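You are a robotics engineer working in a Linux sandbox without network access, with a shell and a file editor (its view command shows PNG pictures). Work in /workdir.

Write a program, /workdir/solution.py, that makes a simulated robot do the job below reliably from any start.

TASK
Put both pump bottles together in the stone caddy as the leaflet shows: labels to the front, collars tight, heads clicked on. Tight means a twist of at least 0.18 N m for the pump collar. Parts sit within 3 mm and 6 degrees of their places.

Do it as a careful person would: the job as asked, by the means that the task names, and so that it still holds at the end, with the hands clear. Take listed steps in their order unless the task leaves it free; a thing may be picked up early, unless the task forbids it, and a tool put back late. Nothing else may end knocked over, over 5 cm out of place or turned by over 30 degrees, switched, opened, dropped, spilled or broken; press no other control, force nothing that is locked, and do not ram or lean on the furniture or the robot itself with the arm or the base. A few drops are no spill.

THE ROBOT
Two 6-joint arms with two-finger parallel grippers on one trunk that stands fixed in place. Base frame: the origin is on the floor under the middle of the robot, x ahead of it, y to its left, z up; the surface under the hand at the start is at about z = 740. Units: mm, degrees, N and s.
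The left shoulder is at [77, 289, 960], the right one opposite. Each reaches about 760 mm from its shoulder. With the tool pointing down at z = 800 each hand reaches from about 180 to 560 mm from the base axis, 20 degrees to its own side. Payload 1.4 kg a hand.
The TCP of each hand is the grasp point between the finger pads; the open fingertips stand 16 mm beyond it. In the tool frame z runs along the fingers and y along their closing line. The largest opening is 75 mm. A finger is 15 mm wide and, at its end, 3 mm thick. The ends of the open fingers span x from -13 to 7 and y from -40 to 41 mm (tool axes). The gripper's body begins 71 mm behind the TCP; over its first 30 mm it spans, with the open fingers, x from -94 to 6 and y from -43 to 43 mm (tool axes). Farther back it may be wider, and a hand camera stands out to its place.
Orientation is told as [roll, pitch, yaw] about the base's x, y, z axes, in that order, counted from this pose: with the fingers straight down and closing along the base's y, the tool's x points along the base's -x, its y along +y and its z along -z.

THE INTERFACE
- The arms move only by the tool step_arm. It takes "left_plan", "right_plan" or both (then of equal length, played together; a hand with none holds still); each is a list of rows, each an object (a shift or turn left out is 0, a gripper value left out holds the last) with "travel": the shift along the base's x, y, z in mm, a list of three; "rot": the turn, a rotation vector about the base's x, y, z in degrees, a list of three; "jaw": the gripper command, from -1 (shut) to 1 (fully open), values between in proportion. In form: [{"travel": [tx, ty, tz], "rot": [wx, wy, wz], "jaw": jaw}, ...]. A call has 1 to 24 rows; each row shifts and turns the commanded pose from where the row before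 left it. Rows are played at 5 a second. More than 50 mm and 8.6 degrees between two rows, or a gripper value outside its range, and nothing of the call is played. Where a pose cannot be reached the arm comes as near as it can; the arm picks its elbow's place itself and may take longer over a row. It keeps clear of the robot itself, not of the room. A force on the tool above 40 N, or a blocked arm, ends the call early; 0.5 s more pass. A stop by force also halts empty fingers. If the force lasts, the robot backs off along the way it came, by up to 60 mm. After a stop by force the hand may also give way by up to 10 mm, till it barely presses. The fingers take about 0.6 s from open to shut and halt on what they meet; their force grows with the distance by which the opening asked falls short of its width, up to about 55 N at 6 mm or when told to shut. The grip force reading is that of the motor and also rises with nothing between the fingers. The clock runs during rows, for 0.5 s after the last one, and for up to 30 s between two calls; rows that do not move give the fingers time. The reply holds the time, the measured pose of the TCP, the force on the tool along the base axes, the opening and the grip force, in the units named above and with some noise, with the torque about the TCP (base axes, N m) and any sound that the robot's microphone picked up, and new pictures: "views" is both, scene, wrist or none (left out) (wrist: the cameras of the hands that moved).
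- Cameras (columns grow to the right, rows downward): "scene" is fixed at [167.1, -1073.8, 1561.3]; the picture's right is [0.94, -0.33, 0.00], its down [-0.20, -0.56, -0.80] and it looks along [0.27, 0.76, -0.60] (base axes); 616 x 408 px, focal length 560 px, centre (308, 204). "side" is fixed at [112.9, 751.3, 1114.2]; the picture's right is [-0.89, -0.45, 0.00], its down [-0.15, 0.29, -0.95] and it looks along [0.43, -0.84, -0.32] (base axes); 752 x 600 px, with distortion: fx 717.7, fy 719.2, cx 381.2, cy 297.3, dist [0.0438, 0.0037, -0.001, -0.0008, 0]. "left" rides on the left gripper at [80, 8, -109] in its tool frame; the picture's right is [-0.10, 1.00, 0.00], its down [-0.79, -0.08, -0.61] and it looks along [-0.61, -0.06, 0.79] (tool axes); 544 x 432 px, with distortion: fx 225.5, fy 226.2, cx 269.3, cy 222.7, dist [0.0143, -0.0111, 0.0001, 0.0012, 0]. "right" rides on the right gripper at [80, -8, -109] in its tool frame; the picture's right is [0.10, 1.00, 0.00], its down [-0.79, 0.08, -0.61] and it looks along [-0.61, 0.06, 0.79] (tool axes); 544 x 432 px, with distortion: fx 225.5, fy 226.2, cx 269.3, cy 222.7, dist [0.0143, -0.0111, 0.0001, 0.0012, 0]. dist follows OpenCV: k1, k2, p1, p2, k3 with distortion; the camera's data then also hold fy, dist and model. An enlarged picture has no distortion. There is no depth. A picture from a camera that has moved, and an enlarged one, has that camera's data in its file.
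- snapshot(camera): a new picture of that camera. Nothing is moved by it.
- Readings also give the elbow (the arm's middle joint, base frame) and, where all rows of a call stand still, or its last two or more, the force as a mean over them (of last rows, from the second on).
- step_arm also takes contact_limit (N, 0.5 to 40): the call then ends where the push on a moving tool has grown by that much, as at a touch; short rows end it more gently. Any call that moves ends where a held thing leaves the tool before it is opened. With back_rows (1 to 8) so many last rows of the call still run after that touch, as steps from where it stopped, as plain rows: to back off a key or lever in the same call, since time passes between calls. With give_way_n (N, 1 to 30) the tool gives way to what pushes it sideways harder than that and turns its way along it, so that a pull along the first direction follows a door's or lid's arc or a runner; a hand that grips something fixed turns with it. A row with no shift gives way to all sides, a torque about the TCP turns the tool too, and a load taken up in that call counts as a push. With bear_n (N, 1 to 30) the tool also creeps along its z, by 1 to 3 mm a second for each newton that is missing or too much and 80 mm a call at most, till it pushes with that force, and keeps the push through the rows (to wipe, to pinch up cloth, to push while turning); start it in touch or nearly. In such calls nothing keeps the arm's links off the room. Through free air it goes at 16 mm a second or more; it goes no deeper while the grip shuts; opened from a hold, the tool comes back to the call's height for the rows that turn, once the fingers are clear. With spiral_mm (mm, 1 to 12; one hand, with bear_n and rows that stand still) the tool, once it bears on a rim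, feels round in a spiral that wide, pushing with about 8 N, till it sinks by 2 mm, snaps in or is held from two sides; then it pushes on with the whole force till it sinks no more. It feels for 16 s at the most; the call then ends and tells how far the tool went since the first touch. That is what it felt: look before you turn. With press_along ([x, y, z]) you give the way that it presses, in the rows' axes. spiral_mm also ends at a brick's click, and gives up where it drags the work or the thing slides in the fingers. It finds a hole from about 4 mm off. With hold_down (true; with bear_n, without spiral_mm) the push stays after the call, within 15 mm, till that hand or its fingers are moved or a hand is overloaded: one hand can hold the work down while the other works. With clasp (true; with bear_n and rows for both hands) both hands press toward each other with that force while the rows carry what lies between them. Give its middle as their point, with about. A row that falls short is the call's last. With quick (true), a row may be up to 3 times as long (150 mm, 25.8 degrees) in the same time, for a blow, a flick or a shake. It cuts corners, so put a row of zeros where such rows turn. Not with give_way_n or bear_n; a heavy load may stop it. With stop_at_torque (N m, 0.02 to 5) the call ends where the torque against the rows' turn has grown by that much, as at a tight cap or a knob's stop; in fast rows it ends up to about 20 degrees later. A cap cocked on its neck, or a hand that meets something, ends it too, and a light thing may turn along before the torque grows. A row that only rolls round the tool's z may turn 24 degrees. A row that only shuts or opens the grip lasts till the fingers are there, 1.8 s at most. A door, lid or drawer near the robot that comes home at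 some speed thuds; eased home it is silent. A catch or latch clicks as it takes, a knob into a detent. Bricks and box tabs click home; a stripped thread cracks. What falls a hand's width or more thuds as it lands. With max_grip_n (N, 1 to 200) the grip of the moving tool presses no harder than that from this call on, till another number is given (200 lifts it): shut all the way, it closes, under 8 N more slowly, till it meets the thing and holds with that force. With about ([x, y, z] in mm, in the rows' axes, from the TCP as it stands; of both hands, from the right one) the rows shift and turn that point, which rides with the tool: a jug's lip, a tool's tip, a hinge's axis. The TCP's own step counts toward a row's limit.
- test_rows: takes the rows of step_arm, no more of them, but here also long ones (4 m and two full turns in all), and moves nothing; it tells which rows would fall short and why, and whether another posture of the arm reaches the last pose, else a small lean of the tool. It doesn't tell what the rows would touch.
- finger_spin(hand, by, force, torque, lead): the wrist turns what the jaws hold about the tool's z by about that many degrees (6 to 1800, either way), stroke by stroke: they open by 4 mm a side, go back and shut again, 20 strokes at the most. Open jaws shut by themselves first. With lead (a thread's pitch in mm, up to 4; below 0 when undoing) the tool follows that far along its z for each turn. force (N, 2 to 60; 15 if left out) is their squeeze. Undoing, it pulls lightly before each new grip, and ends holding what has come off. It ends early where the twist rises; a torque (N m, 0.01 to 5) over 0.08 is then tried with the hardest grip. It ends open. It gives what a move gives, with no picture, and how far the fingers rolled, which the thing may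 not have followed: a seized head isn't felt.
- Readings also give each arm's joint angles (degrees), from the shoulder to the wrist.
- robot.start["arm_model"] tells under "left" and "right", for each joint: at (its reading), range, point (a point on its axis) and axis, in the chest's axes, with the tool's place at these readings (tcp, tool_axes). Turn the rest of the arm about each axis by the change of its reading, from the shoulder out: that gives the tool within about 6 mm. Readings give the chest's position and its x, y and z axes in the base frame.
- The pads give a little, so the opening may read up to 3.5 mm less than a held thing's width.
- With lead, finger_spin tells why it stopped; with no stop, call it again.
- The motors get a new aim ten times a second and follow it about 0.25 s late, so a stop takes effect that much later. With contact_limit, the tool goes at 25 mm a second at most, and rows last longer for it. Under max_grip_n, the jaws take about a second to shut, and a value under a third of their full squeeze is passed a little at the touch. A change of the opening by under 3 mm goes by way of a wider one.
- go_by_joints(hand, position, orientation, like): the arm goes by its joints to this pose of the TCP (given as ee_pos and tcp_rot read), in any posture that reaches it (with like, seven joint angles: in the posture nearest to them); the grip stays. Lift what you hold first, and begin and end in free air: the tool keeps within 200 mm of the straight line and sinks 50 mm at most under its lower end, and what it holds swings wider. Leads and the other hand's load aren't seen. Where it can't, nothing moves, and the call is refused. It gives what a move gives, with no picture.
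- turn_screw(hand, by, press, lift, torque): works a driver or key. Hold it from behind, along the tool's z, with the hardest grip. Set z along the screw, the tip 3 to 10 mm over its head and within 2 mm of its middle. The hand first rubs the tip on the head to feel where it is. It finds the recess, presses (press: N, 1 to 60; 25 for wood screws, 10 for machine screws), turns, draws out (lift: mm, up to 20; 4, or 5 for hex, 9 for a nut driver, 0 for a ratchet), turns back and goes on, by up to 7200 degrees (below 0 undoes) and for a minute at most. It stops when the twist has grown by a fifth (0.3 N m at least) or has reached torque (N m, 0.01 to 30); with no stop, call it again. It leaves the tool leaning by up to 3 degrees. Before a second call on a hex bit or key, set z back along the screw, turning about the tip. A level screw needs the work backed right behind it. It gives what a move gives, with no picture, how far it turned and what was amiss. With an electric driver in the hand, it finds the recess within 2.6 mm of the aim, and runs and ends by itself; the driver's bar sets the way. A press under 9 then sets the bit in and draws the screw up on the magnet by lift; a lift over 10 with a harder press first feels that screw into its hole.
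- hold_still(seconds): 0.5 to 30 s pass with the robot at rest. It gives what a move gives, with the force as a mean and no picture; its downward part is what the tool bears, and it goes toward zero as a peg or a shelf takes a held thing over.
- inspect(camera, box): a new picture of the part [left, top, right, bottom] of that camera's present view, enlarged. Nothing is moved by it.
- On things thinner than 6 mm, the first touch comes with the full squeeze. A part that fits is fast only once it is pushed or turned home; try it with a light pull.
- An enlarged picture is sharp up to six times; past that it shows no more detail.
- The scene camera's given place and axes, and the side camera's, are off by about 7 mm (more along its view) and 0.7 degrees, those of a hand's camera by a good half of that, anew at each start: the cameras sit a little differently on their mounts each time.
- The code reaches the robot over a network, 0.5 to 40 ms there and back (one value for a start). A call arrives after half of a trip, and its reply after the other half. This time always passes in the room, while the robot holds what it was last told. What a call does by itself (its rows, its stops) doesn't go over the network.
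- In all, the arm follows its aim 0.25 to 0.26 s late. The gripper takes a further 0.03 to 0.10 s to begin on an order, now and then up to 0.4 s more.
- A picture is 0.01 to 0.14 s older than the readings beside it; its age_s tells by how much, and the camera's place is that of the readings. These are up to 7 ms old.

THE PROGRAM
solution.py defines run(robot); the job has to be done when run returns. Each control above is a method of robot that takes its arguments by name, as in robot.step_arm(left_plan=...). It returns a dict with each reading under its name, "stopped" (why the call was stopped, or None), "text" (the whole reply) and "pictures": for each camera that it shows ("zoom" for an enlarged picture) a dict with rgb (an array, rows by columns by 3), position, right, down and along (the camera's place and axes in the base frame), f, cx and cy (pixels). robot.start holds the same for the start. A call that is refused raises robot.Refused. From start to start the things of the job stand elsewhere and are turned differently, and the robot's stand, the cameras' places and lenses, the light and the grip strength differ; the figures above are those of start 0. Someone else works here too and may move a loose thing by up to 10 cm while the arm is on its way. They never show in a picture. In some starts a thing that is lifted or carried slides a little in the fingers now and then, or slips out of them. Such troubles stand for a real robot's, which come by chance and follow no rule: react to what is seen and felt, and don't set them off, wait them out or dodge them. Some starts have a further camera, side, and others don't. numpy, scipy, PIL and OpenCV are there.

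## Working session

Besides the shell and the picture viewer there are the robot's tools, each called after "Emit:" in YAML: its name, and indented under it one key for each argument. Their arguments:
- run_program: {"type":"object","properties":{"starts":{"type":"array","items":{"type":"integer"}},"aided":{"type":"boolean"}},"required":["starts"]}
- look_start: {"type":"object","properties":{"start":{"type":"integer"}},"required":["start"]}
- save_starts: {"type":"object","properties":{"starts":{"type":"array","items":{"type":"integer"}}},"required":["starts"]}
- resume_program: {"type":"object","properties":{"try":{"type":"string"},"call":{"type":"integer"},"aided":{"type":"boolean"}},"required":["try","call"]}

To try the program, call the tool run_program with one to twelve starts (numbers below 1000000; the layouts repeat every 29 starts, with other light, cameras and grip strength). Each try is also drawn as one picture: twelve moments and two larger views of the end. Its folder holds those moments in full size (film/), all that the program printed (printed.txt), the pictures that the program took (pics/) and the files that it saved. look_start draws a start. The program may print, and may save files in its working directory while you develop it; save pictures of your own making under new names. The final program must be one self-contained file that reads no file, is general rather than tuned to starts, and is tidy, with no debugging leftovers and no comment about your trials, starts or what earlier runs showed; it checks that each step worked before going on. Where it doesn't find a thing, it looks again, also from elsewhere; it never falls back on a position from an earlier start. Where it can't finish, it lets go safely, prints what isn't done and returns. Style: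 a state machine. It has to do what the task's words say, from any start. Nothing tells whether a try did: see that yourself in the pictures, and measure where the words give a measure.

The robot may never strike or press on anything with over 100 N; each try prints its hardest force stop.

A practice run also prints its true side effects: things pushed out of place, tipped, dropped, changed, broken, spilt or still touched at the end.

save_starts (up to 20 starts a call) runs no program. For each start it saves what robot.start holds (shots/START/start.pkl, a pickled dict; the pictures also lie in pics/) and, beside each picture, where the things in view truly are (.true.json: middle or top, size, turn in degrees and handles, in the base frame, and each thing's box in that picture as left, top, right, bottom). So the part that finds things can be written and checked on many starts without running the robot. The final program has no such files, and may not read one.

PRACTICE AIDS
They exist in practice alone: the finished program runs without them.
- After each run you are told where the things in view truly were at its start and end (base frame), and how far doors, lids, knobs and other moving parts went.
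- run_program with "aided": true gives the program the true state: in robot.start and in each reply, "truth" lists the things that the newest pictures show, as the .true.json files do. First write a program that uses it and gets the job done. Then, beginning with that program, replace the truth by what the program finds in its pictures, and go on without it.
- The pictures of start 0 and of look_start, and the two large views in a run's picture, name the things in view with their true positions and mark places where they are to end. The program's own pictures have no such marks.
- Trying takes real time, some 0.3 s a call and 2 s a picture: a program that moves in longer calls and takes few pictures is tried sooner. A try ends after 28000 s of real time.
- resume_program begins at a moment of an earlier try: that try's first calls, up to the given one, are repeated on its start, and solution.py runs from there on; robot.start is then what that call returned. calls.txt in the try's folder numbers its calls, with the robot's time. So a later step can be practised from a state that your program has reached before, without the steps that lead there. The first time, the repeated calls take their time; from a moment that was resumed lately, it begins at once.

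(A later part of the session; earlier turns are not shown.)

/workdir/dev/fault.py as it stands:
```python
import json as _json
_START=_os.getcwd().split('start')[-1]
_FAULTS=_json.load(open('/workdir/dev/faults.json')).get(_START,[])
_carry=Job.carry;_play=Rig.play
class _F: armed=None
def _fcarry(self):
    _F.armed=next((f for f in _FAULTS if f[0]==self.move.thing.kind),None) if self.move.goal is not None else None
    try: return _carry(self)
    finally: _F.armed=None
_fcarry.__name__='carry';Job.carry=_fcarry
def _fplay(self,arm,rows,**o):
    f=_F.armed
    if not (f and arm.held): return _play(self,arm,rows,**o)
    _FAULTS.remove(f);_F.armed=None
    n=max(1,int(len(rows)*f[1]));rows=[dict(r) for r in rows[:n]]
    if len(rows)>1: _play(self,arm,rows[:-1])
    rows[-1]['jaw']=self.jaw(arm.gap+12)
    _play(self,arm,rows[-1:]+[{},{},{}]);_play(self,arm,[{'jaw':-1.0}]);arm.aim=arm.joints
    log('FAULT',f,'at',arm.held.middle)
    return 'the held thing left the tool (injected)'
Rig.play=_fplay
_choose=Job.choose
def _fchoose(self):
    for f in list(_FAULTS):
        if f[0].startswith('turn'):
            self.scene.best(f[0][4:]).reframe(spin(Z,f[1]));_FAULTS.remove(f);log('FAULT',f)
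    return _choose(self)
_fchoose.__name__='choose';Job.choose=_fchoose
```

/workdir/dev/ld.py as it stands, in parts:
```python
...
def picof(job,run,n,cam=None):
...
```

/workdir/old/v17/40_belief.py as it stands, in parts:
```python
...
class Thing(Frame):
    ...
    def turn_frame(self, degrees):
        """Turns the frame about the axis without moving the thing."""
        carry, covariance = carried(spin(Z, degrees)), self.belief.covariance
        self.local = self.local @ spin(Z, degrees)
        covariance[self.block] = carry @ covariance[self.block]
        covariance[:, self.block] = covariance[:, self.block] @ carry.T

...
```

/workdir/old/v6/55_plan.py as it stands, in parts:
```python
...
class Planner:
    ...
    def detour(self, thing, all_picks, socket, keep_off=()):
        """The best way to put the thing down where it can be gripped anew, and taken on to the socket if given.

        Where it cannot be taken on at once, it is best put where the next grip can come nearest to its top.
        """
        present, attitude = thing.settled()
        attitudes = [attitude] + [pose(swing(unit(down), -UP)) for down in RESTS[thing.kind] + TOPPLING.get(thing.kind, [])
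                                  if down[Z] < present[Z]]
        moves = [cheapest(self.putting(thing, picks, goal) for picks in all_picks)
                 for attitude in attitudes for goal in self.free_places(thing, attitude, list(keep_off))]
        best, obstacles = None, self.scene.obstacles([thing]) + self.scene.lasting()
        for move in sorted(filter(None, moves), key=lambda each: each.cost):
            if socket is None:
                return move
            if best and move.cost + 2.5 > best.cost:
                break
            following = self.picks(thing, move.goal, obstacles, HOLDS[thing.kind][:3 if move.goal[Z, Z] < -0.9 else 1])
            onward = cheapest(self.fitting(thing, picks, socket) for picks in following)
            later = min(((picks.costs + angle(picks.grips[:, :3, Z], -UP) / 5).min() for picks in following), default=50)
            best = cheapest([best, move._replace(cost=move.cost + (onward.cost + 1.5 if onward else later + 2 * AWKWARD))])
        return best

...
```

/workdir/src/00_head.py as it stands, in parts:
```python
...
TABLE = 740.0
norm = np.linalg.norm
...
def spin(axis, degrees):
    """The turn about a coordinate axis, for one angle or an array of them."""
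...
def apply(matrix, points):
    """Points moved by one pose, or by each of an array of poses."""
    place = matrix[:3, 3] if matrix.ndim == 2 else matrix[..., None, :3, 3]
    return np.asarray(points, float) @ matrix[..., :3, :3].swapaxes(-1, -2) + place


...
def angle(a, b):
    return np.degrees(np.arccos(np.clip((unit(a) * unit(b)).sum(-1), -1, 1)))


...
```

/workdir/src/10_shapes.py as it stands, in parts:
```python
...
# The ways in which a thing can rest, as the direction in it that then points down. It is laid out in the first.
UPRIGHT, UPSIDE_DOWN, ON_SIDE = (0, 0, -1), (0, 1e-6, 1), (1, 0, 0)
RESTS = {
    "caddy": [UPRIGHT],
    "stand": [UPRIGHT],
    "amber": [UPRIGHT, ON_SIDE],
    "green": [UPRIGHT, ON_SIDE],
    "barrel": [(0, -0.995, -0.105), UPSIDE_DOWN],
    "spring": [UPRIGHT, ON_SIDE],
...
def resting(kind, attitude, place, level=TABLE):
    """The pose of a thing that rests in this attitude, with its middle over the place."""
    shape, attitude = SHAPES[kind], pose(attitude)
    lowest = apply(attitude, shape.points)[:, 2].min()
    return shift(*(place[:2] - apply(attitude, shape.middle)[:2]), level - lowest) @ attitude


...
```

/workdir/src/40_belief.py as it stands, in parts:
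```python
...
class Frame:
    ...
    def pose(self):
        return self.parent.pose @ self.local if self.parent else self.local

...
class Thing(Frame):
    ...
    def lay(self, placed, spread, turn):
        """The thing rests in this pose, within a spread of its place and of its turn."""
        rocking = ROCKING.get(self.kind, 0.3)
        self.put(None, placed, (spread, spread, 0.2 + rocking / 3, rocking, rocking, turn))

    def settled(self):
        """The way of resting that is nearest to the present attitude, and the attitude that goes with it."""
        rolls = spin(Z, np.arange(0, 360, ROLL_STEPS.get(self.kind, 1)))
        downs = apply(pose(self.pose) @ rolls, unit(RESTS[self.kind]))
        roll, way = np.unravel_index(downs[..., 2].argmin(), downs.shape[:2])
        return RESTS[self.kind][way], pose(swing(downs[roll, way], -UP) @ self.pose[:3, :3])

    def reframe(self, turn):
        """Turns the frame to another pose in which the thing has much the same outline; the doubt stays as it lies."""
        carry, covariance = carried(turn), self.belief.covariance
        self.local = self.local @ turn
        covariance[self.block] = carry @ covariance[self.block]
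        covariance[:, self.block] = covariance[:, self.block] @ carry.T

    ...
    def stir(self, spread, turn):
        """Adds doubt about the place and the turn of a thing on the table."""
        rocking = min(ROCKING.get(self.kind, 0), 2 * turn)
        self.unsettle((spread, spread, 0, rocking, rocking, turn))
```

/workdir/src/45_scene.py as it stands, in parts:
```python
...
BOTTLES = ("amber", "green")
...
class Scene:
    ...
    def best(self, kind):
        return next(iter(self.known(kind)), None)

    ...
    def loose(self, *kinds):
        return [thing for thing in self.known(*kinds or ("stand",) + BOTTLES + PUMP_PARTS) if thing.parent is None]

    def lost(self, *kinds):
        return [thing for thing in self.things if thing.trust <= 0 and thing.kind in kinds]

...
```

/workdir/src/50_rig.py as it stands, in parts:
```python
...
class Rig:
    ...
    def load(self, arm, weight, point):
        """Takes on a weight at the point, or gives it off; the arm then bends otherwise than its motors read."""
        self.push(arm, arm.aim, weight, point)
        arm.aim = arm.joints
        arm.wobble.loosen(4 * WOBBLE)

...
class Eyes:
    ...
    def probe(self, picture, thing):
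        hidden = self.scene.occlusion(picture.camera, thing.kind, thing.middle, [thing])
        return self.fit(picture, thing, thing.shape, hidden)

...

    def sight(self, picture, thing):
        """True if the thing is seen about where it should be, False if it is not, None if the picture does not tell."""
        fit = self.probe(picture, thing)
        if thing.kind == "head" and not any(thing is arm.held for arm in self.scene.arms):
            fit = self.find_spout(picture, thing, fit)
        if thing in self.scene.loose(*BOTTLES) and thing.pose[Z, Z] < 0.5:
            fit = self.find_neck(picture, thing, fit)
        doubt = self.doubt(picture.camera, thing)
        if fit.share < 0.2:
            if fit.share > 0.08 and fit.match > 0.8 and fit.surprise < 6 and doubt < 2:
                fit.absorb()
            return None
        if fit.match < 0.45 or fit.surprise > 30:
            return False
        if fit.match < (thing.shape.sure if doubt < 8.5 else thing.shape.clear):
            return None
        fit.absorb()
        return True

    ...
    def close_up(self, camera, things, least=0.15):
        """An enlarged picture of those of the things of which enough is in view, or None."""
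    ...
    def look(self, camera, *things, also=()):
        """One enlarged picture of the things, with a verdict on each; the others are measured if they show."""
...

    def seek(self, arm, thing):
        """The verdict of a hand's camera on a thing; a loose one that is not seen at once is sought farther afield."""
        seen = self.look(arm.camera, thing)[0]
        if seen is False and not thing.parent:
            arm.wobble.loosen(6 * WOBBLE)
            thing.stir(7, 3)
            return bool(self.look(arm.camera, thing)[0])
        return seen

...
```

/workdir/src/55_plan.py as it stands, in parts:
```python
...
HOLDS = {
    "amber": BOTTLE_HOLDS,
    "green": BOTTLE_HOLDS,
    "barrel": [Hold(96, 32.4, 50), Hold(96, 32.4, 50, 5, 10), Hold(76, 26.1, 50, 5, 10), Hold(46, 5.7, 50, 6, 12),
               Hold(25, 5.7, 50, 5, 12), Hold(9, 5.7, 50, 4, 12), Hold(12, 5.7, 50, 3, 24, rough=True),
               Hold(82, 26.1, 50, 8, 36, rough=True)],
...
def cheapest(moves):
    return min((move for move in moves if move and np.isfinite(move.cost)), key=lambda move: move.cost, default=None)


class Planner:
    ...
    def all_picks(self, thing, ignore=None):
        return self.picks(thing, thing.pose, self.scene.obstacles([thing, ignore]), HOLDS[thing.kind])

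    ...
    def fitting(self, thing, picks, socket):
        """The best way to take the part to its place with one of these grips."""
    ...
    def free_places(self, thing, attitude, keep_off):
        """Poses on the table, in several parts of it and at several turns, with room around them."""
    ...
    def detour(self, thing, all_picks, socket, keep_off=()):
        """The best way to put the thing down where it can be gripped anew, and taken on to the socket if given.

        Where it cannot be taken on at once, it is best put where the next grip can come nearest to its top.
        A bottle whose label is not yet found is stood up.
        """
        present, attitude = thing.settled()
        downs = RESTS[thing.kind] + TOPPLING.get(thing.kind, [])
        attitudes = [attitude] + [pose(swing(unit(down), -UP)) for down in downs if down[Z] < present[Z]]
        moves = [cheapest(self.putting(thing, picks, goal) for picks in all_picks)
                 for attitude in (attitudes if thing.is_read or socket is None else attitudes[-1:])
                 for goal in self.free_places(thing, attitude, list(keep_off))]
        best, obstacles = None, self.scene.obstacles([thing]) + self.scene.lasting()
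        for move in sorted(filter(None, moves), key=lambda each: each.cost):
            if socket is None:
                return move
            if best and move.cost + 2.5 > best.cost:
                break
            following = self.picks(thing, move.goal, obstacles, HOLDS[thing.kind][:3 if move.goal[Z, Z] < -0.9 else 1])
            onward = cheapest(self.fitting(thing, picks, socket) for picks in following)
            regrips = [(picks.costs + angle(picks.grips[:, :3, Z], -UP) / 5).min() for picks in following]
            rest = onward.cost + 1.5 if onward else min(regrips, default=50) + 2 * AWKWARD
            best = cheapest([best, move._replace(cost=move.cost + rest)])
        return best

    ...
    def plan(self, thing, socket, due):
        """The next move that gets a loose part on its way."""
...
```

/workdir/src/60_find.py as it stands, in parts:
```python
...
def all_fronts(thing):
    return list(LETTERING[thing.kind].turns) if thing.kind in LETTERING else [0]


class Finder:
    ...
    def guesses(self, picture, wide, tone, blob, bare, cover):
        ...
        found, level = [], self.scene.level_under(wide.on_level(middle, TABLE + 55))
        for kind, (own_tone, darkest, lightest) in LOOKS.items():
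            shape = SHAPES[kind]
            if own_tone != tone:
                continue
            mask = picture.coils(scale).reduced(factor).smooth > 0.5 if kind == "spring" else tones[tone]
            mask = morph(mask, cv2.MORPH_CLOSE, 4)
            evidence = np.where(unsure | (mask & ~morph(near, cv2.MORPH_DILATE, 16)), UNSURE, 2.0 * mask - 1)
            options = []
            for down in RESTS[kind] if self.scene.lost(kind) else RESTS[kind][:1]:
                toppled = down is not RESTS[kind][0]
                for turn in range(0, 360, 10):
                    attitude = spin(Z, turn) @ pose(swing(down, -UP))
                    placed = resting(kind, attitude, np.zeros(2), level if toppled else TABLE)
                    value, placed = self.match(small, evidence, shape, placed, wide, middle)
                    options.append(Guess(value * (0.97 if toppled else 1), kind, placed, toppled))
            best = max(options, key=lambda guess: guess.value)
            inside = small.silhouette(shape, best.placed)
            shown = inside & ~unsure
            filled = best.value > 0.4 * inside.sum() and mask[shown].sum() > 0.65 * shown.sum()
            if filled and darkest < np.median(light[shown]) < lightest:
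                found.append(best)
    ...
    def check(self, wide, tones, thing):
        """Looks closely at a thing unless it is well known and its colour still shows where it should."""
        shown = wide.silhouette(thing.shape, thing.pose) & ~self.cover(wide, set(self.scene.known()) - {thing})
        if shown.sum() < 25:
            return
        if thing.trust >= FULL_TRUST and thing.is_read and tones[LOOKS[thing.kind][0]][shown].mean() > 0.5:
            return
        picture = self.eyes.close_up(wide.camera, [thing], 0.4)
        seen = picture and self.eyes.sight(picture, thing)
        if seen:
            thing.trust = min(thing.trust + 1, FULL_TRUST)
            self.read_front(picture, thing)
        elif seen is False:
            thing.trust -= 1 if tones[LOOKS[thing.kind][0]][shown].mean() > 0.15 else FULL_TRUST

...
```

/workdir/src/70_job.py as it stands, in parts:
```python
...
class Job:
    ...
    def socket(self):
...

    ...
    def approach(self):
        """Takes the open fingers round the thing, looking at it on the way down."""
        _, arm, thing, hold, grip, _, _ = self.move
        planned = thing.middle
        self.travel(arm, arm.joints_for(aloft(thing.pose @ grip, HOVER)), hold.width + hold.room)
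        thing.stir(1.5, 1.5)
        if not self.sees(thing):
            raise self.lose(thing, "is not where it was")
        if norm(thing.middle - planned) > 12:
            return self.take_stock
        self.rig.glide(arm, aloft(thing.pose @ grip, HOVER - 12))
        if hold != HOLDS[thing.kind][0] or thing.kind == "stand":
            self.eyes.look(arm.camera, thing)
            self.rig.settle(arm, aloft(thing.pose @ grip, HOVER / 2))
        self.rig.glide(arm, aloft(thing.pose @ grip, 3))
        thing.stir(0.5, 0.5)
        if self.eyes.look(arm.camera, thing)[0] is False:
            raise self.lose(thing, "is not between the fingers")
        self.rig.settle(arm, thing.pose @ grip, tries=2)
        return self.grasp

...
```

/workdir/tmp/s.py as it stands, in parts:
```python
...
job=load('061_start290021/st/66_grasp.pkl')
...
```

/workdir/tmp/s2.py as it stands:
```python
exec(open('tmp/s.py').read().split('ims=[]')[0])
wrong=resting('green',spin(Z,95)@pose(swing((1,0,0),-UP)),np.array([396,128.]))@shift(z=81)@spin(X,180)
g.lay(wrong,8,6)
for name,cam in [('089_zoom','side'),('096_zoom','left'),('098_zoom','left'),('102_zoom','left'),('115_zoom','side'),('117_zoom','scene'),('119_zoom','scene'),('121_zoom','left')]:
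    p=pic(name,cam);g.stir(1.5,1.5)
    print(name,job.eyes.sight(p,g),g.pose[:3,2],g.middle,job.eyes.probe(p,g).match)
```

```bash
cd /workdir; export OMP_NUM_THREADS=1; cp old/v17/40_belief.py old/v17/50_rig.py old/v17/60_find.py src/; cat > tmp/e.py <<'E'
from dev.sub import *
sub('dev/fault.py','.reframe(spin(Z,f[1]))','.turn_frame(f[1])')
sub('src/50_rig.py',
'''    def sight(self, picture, thing):
''','''    def turn_over(self, picture, thing):
        """A fallen thing may fit fairly well the wrong way round, so it is turned over if that fits much better."""
        if thing not in self.scene.loose(*BOTTLES, "piston", "collar", "head"):
            return
        fit, local, middle, covariance = self.probe(picture, thing), thing.local, thing.middle, self.belief.covariance
        if fit.share < 0.4 or not 0.4 < fit.match < 0.87:
            return

        def match(turn):
            thing.local, level = local @ spin(Y, turn), apply(local, thing.shape.points)[:, 2].min()
            thing.lay(resting(thing.kind, thing.settled()[1], middle, level), thing.shape.radius / 6, 4)
            other = self.probe(picture, thing)
            return other.match * (other.share > 0.4)

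        self.belief.covariance = covariance.copy()
        if max(0.7, fit.match, match(0)) + 0.1 < match(180):
            thing.fronts = all_fronts(thing)
        else:
            thing.local, self.belief.covariance = local, covariance

    def sight(self, picture, thing):
''',
'''    def seek(self, arm, thing):
''','''    def examine(self, picture, thing):
        """The verdict of a picture, if there is one, on a thing that may lie the other way round."""
        if not picture:
            return None
        self.turn_over(picture, thing)
        return self.sight(picture, thing)

    def seek(self, arm, thing):
''',
'''        seen = self.look(arm.camera, thing)[0]
        if seen is False and not thing.parent:
''','''        seen = self.examine(self.close_up(arm.camera, [thing]), thing)
        if seen is False and not thing.parent:
''',
'''            return bool(self.look(arm.camera, thing)[0])
''','''            return bool(self.examine(self.close_up(arm.camera, [thing]), thing))
''')
sub('src/60_find.py','''        seen = picture and self.eyes.sight(picture, thing)
''','''        seen = self.eyes.examine(picture, thing)
''',
'''            options = []
            for down in RESTS[kind] if self.scene.lost(kind) else RESTS[kind][:1]:
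''','''            options, lost = [], self.scene.lost(kind)
            for down in RESTS[kind] if lost else RESTS[kind][:1]:
''','level if toppled else TABLE','level if lost else TABLE')
sub('src/10_shapes.py','''    "amber": [UPRIGHT, ON_SIDE],
    "green": [UPRIGHT, ON_SIDE],
''','''    "amber": [UPRIGHT, ON_SIDE, ON_EDGE],
    "green": [UPRIGHT, ON_SIDE, ON_EDGE],
''','''UPRIGHT, UPSIDE_DOWN, ON_SIDE = (0, 0, -1), (0, 1e-6, 1), (1, 0, 0)''','''UPRIGHT, UPSIDE_DOWN, ON_SIDE, ON_EDGE = (0, 0, -1), (0, 1e-6, 1), (1, 0, 0), (0.707, 0.707, 0)''')
sub('src/70_job.py','''        planned = thing.middle
''','''        middle, axis = thing.middle, thing.pose[:3, Z]
''','''        if norm(thing.middle - planned) > 12:
''','''        if norm(thing.middle - middle) > 12 or angle(thing.pose[:3, Z], axis) > 30:
''')
E
python -m tmp.e; dev/B; python dev/lint.py | tail -4; sed -i 's/job.eyes.sight(p,g),g.pose/job.eyes.examine(p,g),g.pose/' tmp/s2.py; python -m tmp.s2; cat > tmp/s3.py <<'E'
from dev.ld import *
run='062_start290032';job=load(run+'/st/588_choose.pkl');c=job.scene.loose('collar')[0]
for n in (590,593):
    p=picof(job,run,n);c.stir(1.5,1.5);print(job.eyes.probe(p,c).match,job.eyes.examine(p,c),c.pose[:3,2],c.middle,job.eyes.probe(p,c).match)
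E
python -m tmp.s3; cat dev/fake.py | head -40; ls runs/062_start290038/st runs/062_start290041/st | tr '\n' ' '; python -m tmp.snaps 062_start290038 110 175
```

```text
2922 lines
unused globals {'run'}
attrs never stored ['as_rotvec', 'equations', 'as_matrix', '_replace', 'from_matrix', 'neighbors', 'Refused', 'simplices', 'from_euler', 'step_arm', 'go_by_joints', 'nsimplex', 'snapshot', 'inspect', 'as_euler']
attrs never loaded []
lines 2807 >120: 0 >130: 0 max 120
089_zoom True [ 0.02 -1.    0.  ] [395.04 104.83 765.01] 1.0
096_zoom True [-0.02  1.    0.  ] [392.84 129.05 764.88] 0.8938547486033519
098_zoom True [-0.02  1.    0.  ] [392.3  126.6  764.87] 0.9444444444444444
102_zoom True [-0.02  1.    0.  ] [393.22 127.49 764.89] 0.9611111111111111
115_zoom True [-0.03  1.    0.  ] [393.76 130.53 764.97] 1.0
117_zoom True [-0.03  1.    0.  ] [394.21 130.32 764.98] 0.8913043478260869
119_zoom True [-0.03  1.    0.  ] [394.25 130.27 764.97] 0.8740157480314961
121_zoom True [-0.02  1.    0.  ] [393.37 129.46 764.96] 0.8770949720670391
0.7407407407407407 True [ 0. -0. -1.] [477.05 -36.59 754.7 ] 0.9216867469879518
0.9013157894736842 True [ 0. -0. -1.] [476.96 -36.84 754.73] 0.9013157894736842
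"""Offline robot that serves the mosaics of runs/021_*"""
import pickle,cv2,numpy as np
STARTS=[30,31,33,35,36,37,40,41,42,44,45,47]
KIND={'stone caddy':'caddy','hand wash bottle':'amber','dish soap bottle':'green','pump barrel':'barrel','pump spring':'spring','pump piston':'piston','pump collar':'collar','pump head':'head','pump stand':'stand','leaflet':'leaflet'}
class Fake:
    def __init__(s,n):
        s.dir=f'/workdir/runs/021_start{n}/';d=pickle.load(open(s.dir+'views.pkl','rb'));s.start,s.views,s.truth=d['start'],d['views'],d['truth'];s.n=0
    def go(s,tag):
        s.name,s.wide,s.reply=s.views[tag];s.M=None;s.tag=tag;s.reply['stopped']=None
    def step_arm(s,**k): return s.reply
    def snapshot(s,camera): s.n+=1;return {'pictures':{camera:s.wide}}
    def inspect(s,camera,box):
        s.n+=1
        if s.M is None: s.M=cv2.imread(s.dir+s.tag+'.jpg')[...,::-1]
        w=s.wide;H,W=w['rgb'].shape[:2];l,t,r,b=box;k=W/(r-l)
        im=cv2.resize(s.M[6*t:6*b,6*l:6*r],None,fx=k/6,fy=k/6,interpolation=cv2.INTER_AREA)
        return {'pictures':{'zoom':dict(w,rgb=im,f=w['f']*k,cx=(w['cx']-l)*k,cy=(w['cy']-t)*k,dist=None)}}
runs/062_start290038/st: 103_grasp.pkl 109_recover.pkl 133_choose.pkl 139_grasp.pkl 151_choose.pkl 155_choose.pkl 159_choose.pkl 161_choose.pkl 165_choose.pkl 173_choose.pkl 179_choose.pkl 183_choose.pkl 190_choose.pkl 193_choose.pkl 198_choose.pkl 202_choose.pkl 208_choose.pkl 212_choose.pkl 217_choose.pkl 221_choose.pkl 225_choose.pkl 229_choose.pkl 233_choose.pkl 237_choose.pkl 240_choose.pkl 244_choose.pkl 248_choose.pkl 250_choose.pkl 254_choose.pkl 258_choose.pkl 261_choose.pkl 267_choose.pkl 63_choose.pkl 70_grasp.pkl 75_insert.pkl 96_choose.pkl  runs/062_start290041/st: 100_insert.pkl 127_choose.pkl 135_grasp.pkl 158_choose.pkl 165_grasp.pkl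 170_insert.pkl 200_choose.pkl 208_grasp.pkl 214_insert.pkl 229_choose.pkl 236_grasp.pkl 242_insert.pkl 258_choose.pkl 265_grasp.pkl 270_insert.pkl 287_choose.pkl 294_grasp.pkl 299_insert.pkl 313_choose.pkl 319_grasp.pkl 325_recover.pkl 380_choose.pkl 387_grasp.pkl 392_insert.pkl 429_recover.pkl 442_insert.pkl 457_choose.pkl 460_choose.pkl 462_choose.pkl 465_choose.pkl 469_choose.pkl 472_choose.pkl 477_choose.pkl 480_choose.pkl 483_choose.pkl 487_choose.pkl 489_choose.pkl 492_choose.pkl 496_choose.pkl 498_choose.pkl 503_choose.pkl 505_choose.pkl 511_choose.pkl 514_choose.pkl 517_choose.pkl 521_choose.pkl 523_choose.pkl 527_choose.pkl 530_choose.pkl 533_choose.pkl 537_choose.pkl 540_choose.pkl 542_choose.pkl 546_choose.pkl 548_choose.pkl 553_choose.pkl 556_choose.pkl 558_choose.pkl 560_choose.pkl 563_choose.pkl 568_choose.pkl 573_choose.pkl 576_choose.pkl 580_choose.pkl 583_recover.pkl 60_choose.pkl 68_grasp.pkl 74_recover.pkl 89_choose.pkl 95_grasp.pkl 
```

View /workdir/tmp/a.png

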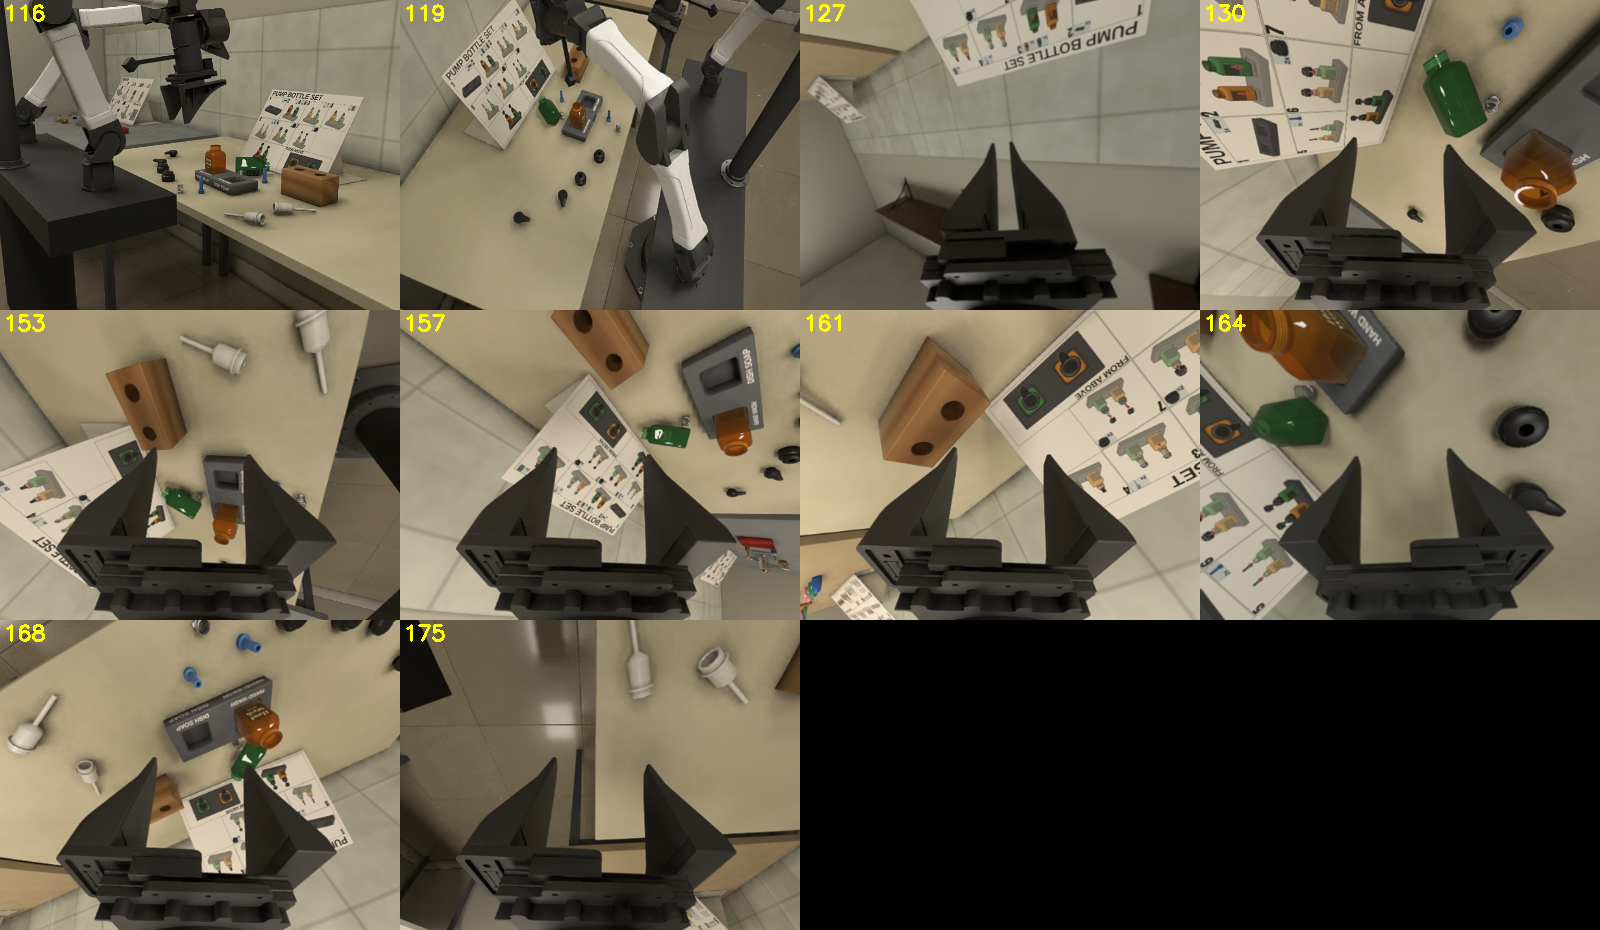

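```bash
cd /workdir; export OMP_NUM_THREADS=1; W=170 dev/L 062_start290038 "MOVE|green at" | tail -12; cat > tmp/s3.py <<'E'
from dev.ld import *
run='062_start290038';job=load(run+'/st/165_choose.pkl');g=job.scene.best('green');pl=job.planner;job.side='green'
print(g.pose,g.fronts,pl.table)
for p in pl.all_picks(g): print(p.arm.name,p.hold,len(p.costs),p.costs.min())
for o in job.scene.loose():
    if o is not g and norm(o.middle-g.middle)<280:
        fr=pl.all_picks(g,o);print(o.kind,o.middle,[(p.arm.name,HOLDS['green'].index(p.hold),round(p.costs.min(),1)) for p in fr],len(pl.all_picks(o)))
print(pl.plan(g,job.socket.pose,True))
E
python -m tmp.s3
```

```text
[187 t184 c65] green at [ 651.7 -103.8 770.6] tilt 89.8 yaw -128.2 TRUE d=[ 0.7 0.2 -1.4] tilt 90 yaw 51.0
[197 t199 c70] green at [ 649.8 -103.8 770.5] tilt 90.2 yaw -128.4 TRUE d=[-1.2 0.2 -1.5] tilt 90 yaw 51.0
[201 t203 c72] green at [ 647.9 -101.7 771.1] tilt 90.2 yaw -128.4 TRUE d=[-3.1 2.3 -0.9] tilt 90 yaw 51.0
[216 t229 c80] green at [ 649. -102. 772.1] tilt 90.1 yaw -128.4 TRUE d=[-2. 2. 0.1] tilt 90 yaw 51.0
[225 t245 c86] green at [ 649.3 -102.6 772.2] tilt 90.1 yaw -128.4 TRUE d=[-1.7 1.4 0.2] tilt 90 yaw 51.0
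[228 t252 c88] green at [ 649.3 -102.4 772.1] tilt 90.1 yaw -128.4 TRUE d=[-1.7 1.6 0.1] tilt 90 yaw 51.0
[237 t270 c92] green at [ 649.3 -102.6 772. ] tilt 90.1 yaw -128.4 TRUE d=[-1.7 1.4 0. ] tilt 90 yaw 51.0
[240 t275 c95] green at [ 650.3 -103. 772.1] tilt 90.1 yaw -128.4 TRUE d=[-0.7 1. 0.1] tilt 90 yaw 51.0
[243 t282 c96] green at [ 650.4 -103.2 771.6] tilt 90.1 yaw -128.4 TRUE d=[-0.6 0.8 -0.4] tilt 90 yaw 51.0
[248 t290 c98] green at [ 650.4 -103. 771.5] tilt 90.1 yaw -128.4 TRUE d=[-0.6 1. -0.5] tilt 90 yaw 51.0
[258 t313 c105] green at [ 650.1 -102.4 771.3] tilt 90.1 yaw -128.4 TRUE d=[-0.9 1.6 -0.7] tilt 90 yaw 51.0
[261 t320 c107] green at [ 650. -102.5 771.3] tilt 90.1 yaw -128.4 TRUE d=[-1. 1.5 -0.7] tilt 90 yaw 51.0
[[ -0.43   0.45   0.78 610.2 ]
 [ -0.55   0.56  -0.62 -70.51]
 [ -0.72  -0.7    0.   771.14]
 [  0.     0.     0.     1.  ]] [90, 180] (array([ 362.54, -486.83]), array([650.66, 289.63]))
right Hold(height=103.5, width=34, force=55, depth=8, room=14, skew=90, rough=False, y=0) 6 4.388127994424714
right Hold(height=102, width=34, force=55, depth=5, room=10, skew=90, rough=False, y=0) 6 5.407181229285721
stand [ 621.07 -365.35  777.94] [('right', 0, np.float64(4.7)), ('right', 1, np.float64(5.3))] 1
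piston [404.45 -67.02 763.99] [('right', 0, np.float64(4.3)), ('right', 1, np.float64(5.7))] 8
piston [ 409.91 -158.63  764.03] [('right', 0, np.float64(4.7)), ('right', 1, np.float64(5.3))] 8
spring [ 596.73 -107.66  752.9 ] [('right', 0, np.float64(4.2)), ('right', 1, np.float64(5.3))] 0
collar [398.16   6.87 754.65] [('right', 0, np.float64(4.5)), ('right', 1, np.float64(5.4))] 6
None
```

```bash
cd /workdir; export OMP_NUM_THREADS=1; cat > tmp/e.py <<'E'
from dev.sub import *
sub('src/55_plan.py','''                 for attitude in (attitudes if thing.is_read or socket is None else attitudes[-1:])
                 for goal in self.free_places(thing, attitude, list(keep_off))]
''','''                 for attitude in attitudes for goal in self.free_places(thing, attitude, list(keep_off))]
''','''            onward = cheapest(self.fitting(thing, picks, socket) for picks in following)
''','''            onward = cheapest(self.fitting(thing, picks, socket) for picks in following
                              if thing.is_read or move.goal[Z, Z] > 0.9)
''','''        A bottle whose label is not yet found is stood up.
''','''        A bottle whose label is not yet found has to stand before it is taken on.
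''')
E
python -m tmp.e; dev/B; cat >> tmp/s3.py <<'E'
m=pl.plan(g,job.socket.pose,True)
g.lay(m.goal,1,1);m=pl.plan(g,job.socket.pose,True);print(m.cost,m.goal,m.final)
E
python -m tmp.s3 | tail -14; python -m tmp.snaps 062_start290041 325 380; W=170 dev/L 062_start290041 "^\[3[2-8].*(blob|rough|KNOWN)"
```

```text
2922 lines
piston [ 409.91 -158.63  764.03] [('right', 0, np.float64(4.7)), ('right', 1, np.float64(5.3))] 8
spring [ 596.73 -107.66  752.9 ] [('right', 0, np.float64(4.2)), ('right', 1, np.float64(5.3))] 0
collar [398.16   6.87 754.65] [('right', 0, np.float64(4.5)), ('right', 1, np.float64(5.4))] 6
Move(cost=np.float64(31.61601651894646), arm=<dev.lib.Arm object at 0x7f3cc16ad450>, thing=<dev.lib.Thing object at 0x7f3cc138a520>, hold=Hold(height=103.5, width=34, force=55, depth=8, room=14, skew=90, rough=False, y=0), grip=array([[ -0.01,  -0.99,  -0.1 ,   0.82],
       [  0.1 ,  -0.1 ,   0.99,  -7.76],
       [ -0.99,   0.  ,   0.1 , 101.17],
       [  0.  ,   0.  ,   0.  ,   1.  ]]), goal=array([[  -0.55,    0.55,   -0.62,  456.06],
       [   0.44,   -0.44,   -0.78, -444.5 ],
       [  -0.71,   -0.71,   -0.  ,  772.54],
       [   0.  ,    0.  ,    0.  ,    1.  ]]), final=False)
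1.7366127724930043 [[  1.     0.     0.   522.54]
 [  0.     1.     0.    53.17]
 [  0.     0.     1.   740.  ]
 [  0.     0.     0.     1.  ]] False
[334 t352 c74] blob scene grey [ 264. -330.] 1255 [('collar', 1361, 0), ('head', 1224, 0)]
[334 t352 c74] rough collar m0.22 s1.00 r0
[334 t352 c74] rough head m0.18 s1.00 r2
[335 t352 c74] KNOWN {'piston': 1} lea[ 918 -161]t3 cad[ 489 -163]t3 sta[ 575 -416]t3 col[335 44]t3 col[336 -66]t3 hea[451 27]t3 hea[426 197]t3 pis[ 652 -308]t3
[338 t358 c74] blob right grey [271. -74.] 244 []
[338 t358 c74] KNOWN {'piston': 1} lea[ 918 -161]t3 cad[ 489 -163]t3 sta[ 575 -416]t3 col[335 44]t3 col[336 -66]t3 hea[451 27]t3 hea[426 197]t3 pis[ 652 -308]t3
[341 t366 c75] KNOWN {'piston': 1} lea[ 918 -161]t3 cad[ 489 -163]t3 sta[ 575 -416]t3 col[335 44]t3 col[336 -66]t3 hea[451 27]t3 hea[426 197]t3 pis[ 652 -308]t3
[345 t372 c75] blob left grey [825. 68.] 143 []
[346 t372 c75] blob left grey [251. -27.] 481 []
[346 t372 c75] KNOWN {'piston': 1} lea[ 918 -161]t3 cad[ 489 -163]t3 sta[ 575 -416]t3 col[335 44]t3 col[336 -66]t3 hea[451 27]t3 hea[426 197]t3 pis[ 652 -308]t3
[346 t372 c75] KNOWN {'piston': 1} lea[ 918 -161]t3 cad[ 489 -163]t3 sta[ 575 -416]t3 col[335 44]t3 col[336 -66]t3 hea[451 27]t3 hea[426 197]t3 pis[ 652 -308]t3
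[357 t388 c80] KNOWN {'piston': 1} lea[ 918 -161]t3 cad[ 489 -163]t3 sta[ 575 -416]t3 col[335 44]t3 col[336 -66]t3 hea[451 27]t3 hea[426 197]t3 pis[ 652 -308]t3
[359 t394 c81] KNOWN {'piston': 1} lea[ 918 -161]t3 cad[ 489 -163]t3 sta[ 575 -416]t3 col[335 44]t3 col[336 -66]t3 hea[451 27]t3 hea[426 197]t3 pis[ 652 -308]t3
[363 t401 c81] blob left grey [268. 326.] 527 []
[363 t401 c81] KNOWN {'piston': 1} lea[ 918 -161]t3 cad[ 489 -163]t3 sta[ 575 -416]t3 col[335 44]t3 col[336 -66]t3 hea[451 27]t3 hea[426 197]t3 pis[ 652 -308]t3
[367 t408 c82] blob right grey [ 266. -160.] 2180 [('head', 1494, 0), ('collar', 1282, 0)]
[367 t408 c82] rough head m0.30 s0.65 r3
[367 t408 c82] rough collar m0.34 s0.54 r0
[367 t408 c82] KNOWN {'piston': 1} lea[ 918 -161]t3 cad[ 489 -163]t3 sta[ 575 -416]t3 col[335 44]t3 col[336 -66]t3 hea[451 27]t3 hea[426 197]t3 pis[ 652 -308]t3
[367 t408 c82] KNOWN {'piston': 1} lea[ 918 -161]t3 cad[ 489 -163]t3 sta[ 575 -416]t3 col[335 44]t3 col[336 -66]t3 hea[451 27]t3 hea[426 197]t3 pis[ 652 -308]t3
[379 t431 c87] blob left grey [ 265. -577.] 1373 []
[380 t431 c87] blob left grey [263. 28.] 2740 [('head', 1286, 0), ('collar', 1266, 0)]
[380 t431 c87] rough head m0.13 s1.00 r1
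[380 t431 c87] rough collar m0.21 s1.00 r0
[380 t431 c87] KNOWN {'piston': 1} lea[ 918 -161]t3 cad[ 489 -163]t3 sta[ 575 -416]t3 col[335 44]t3 col[336 -66]t3 hea[451 27]t3 hea[426 197]t3 pis[ 652 -308]t3
```

View /workdir/tmp/a.png

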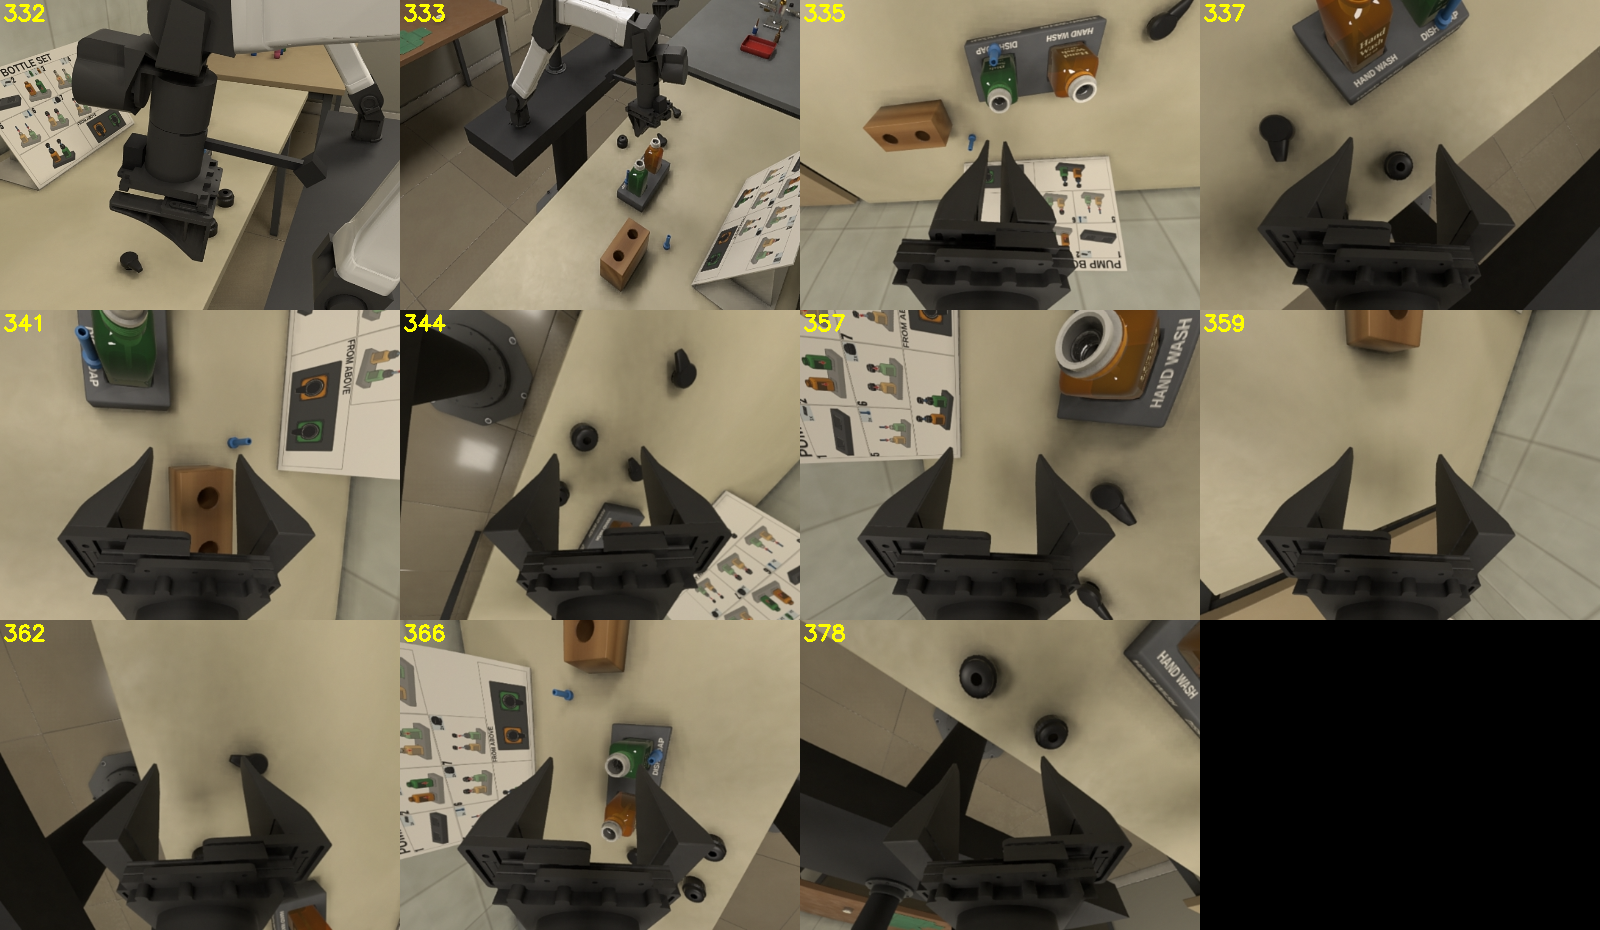

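```bash
cd /workdir; cat > dev/faults.json <<'E'
{"290042":[["green",0.5],["collar",0.5]],
"290043":[["amber",0.4],["head",0.5]],
"290045":[["collar",0.4],["piston",0.45]],
"290046":[["head",0.4],["collar",0.55]],
"290048":[["green",0.45],["head",0.3]],
"290049":[["piston",0.3],["collar",0.3]],
"290051":[["amber",0.5],["barrel",0.5]],
"290054":[["collar",0.65],["green",0.3]],
"290055":[["head",0.55],["piston",0.6]],
"290061":[["collar",0.6]],
"290067":[["green",0.5]],
"290070":[["piston",0.9]]}
E
dev/B dev/fault.py
```

```text
2953 lines
```

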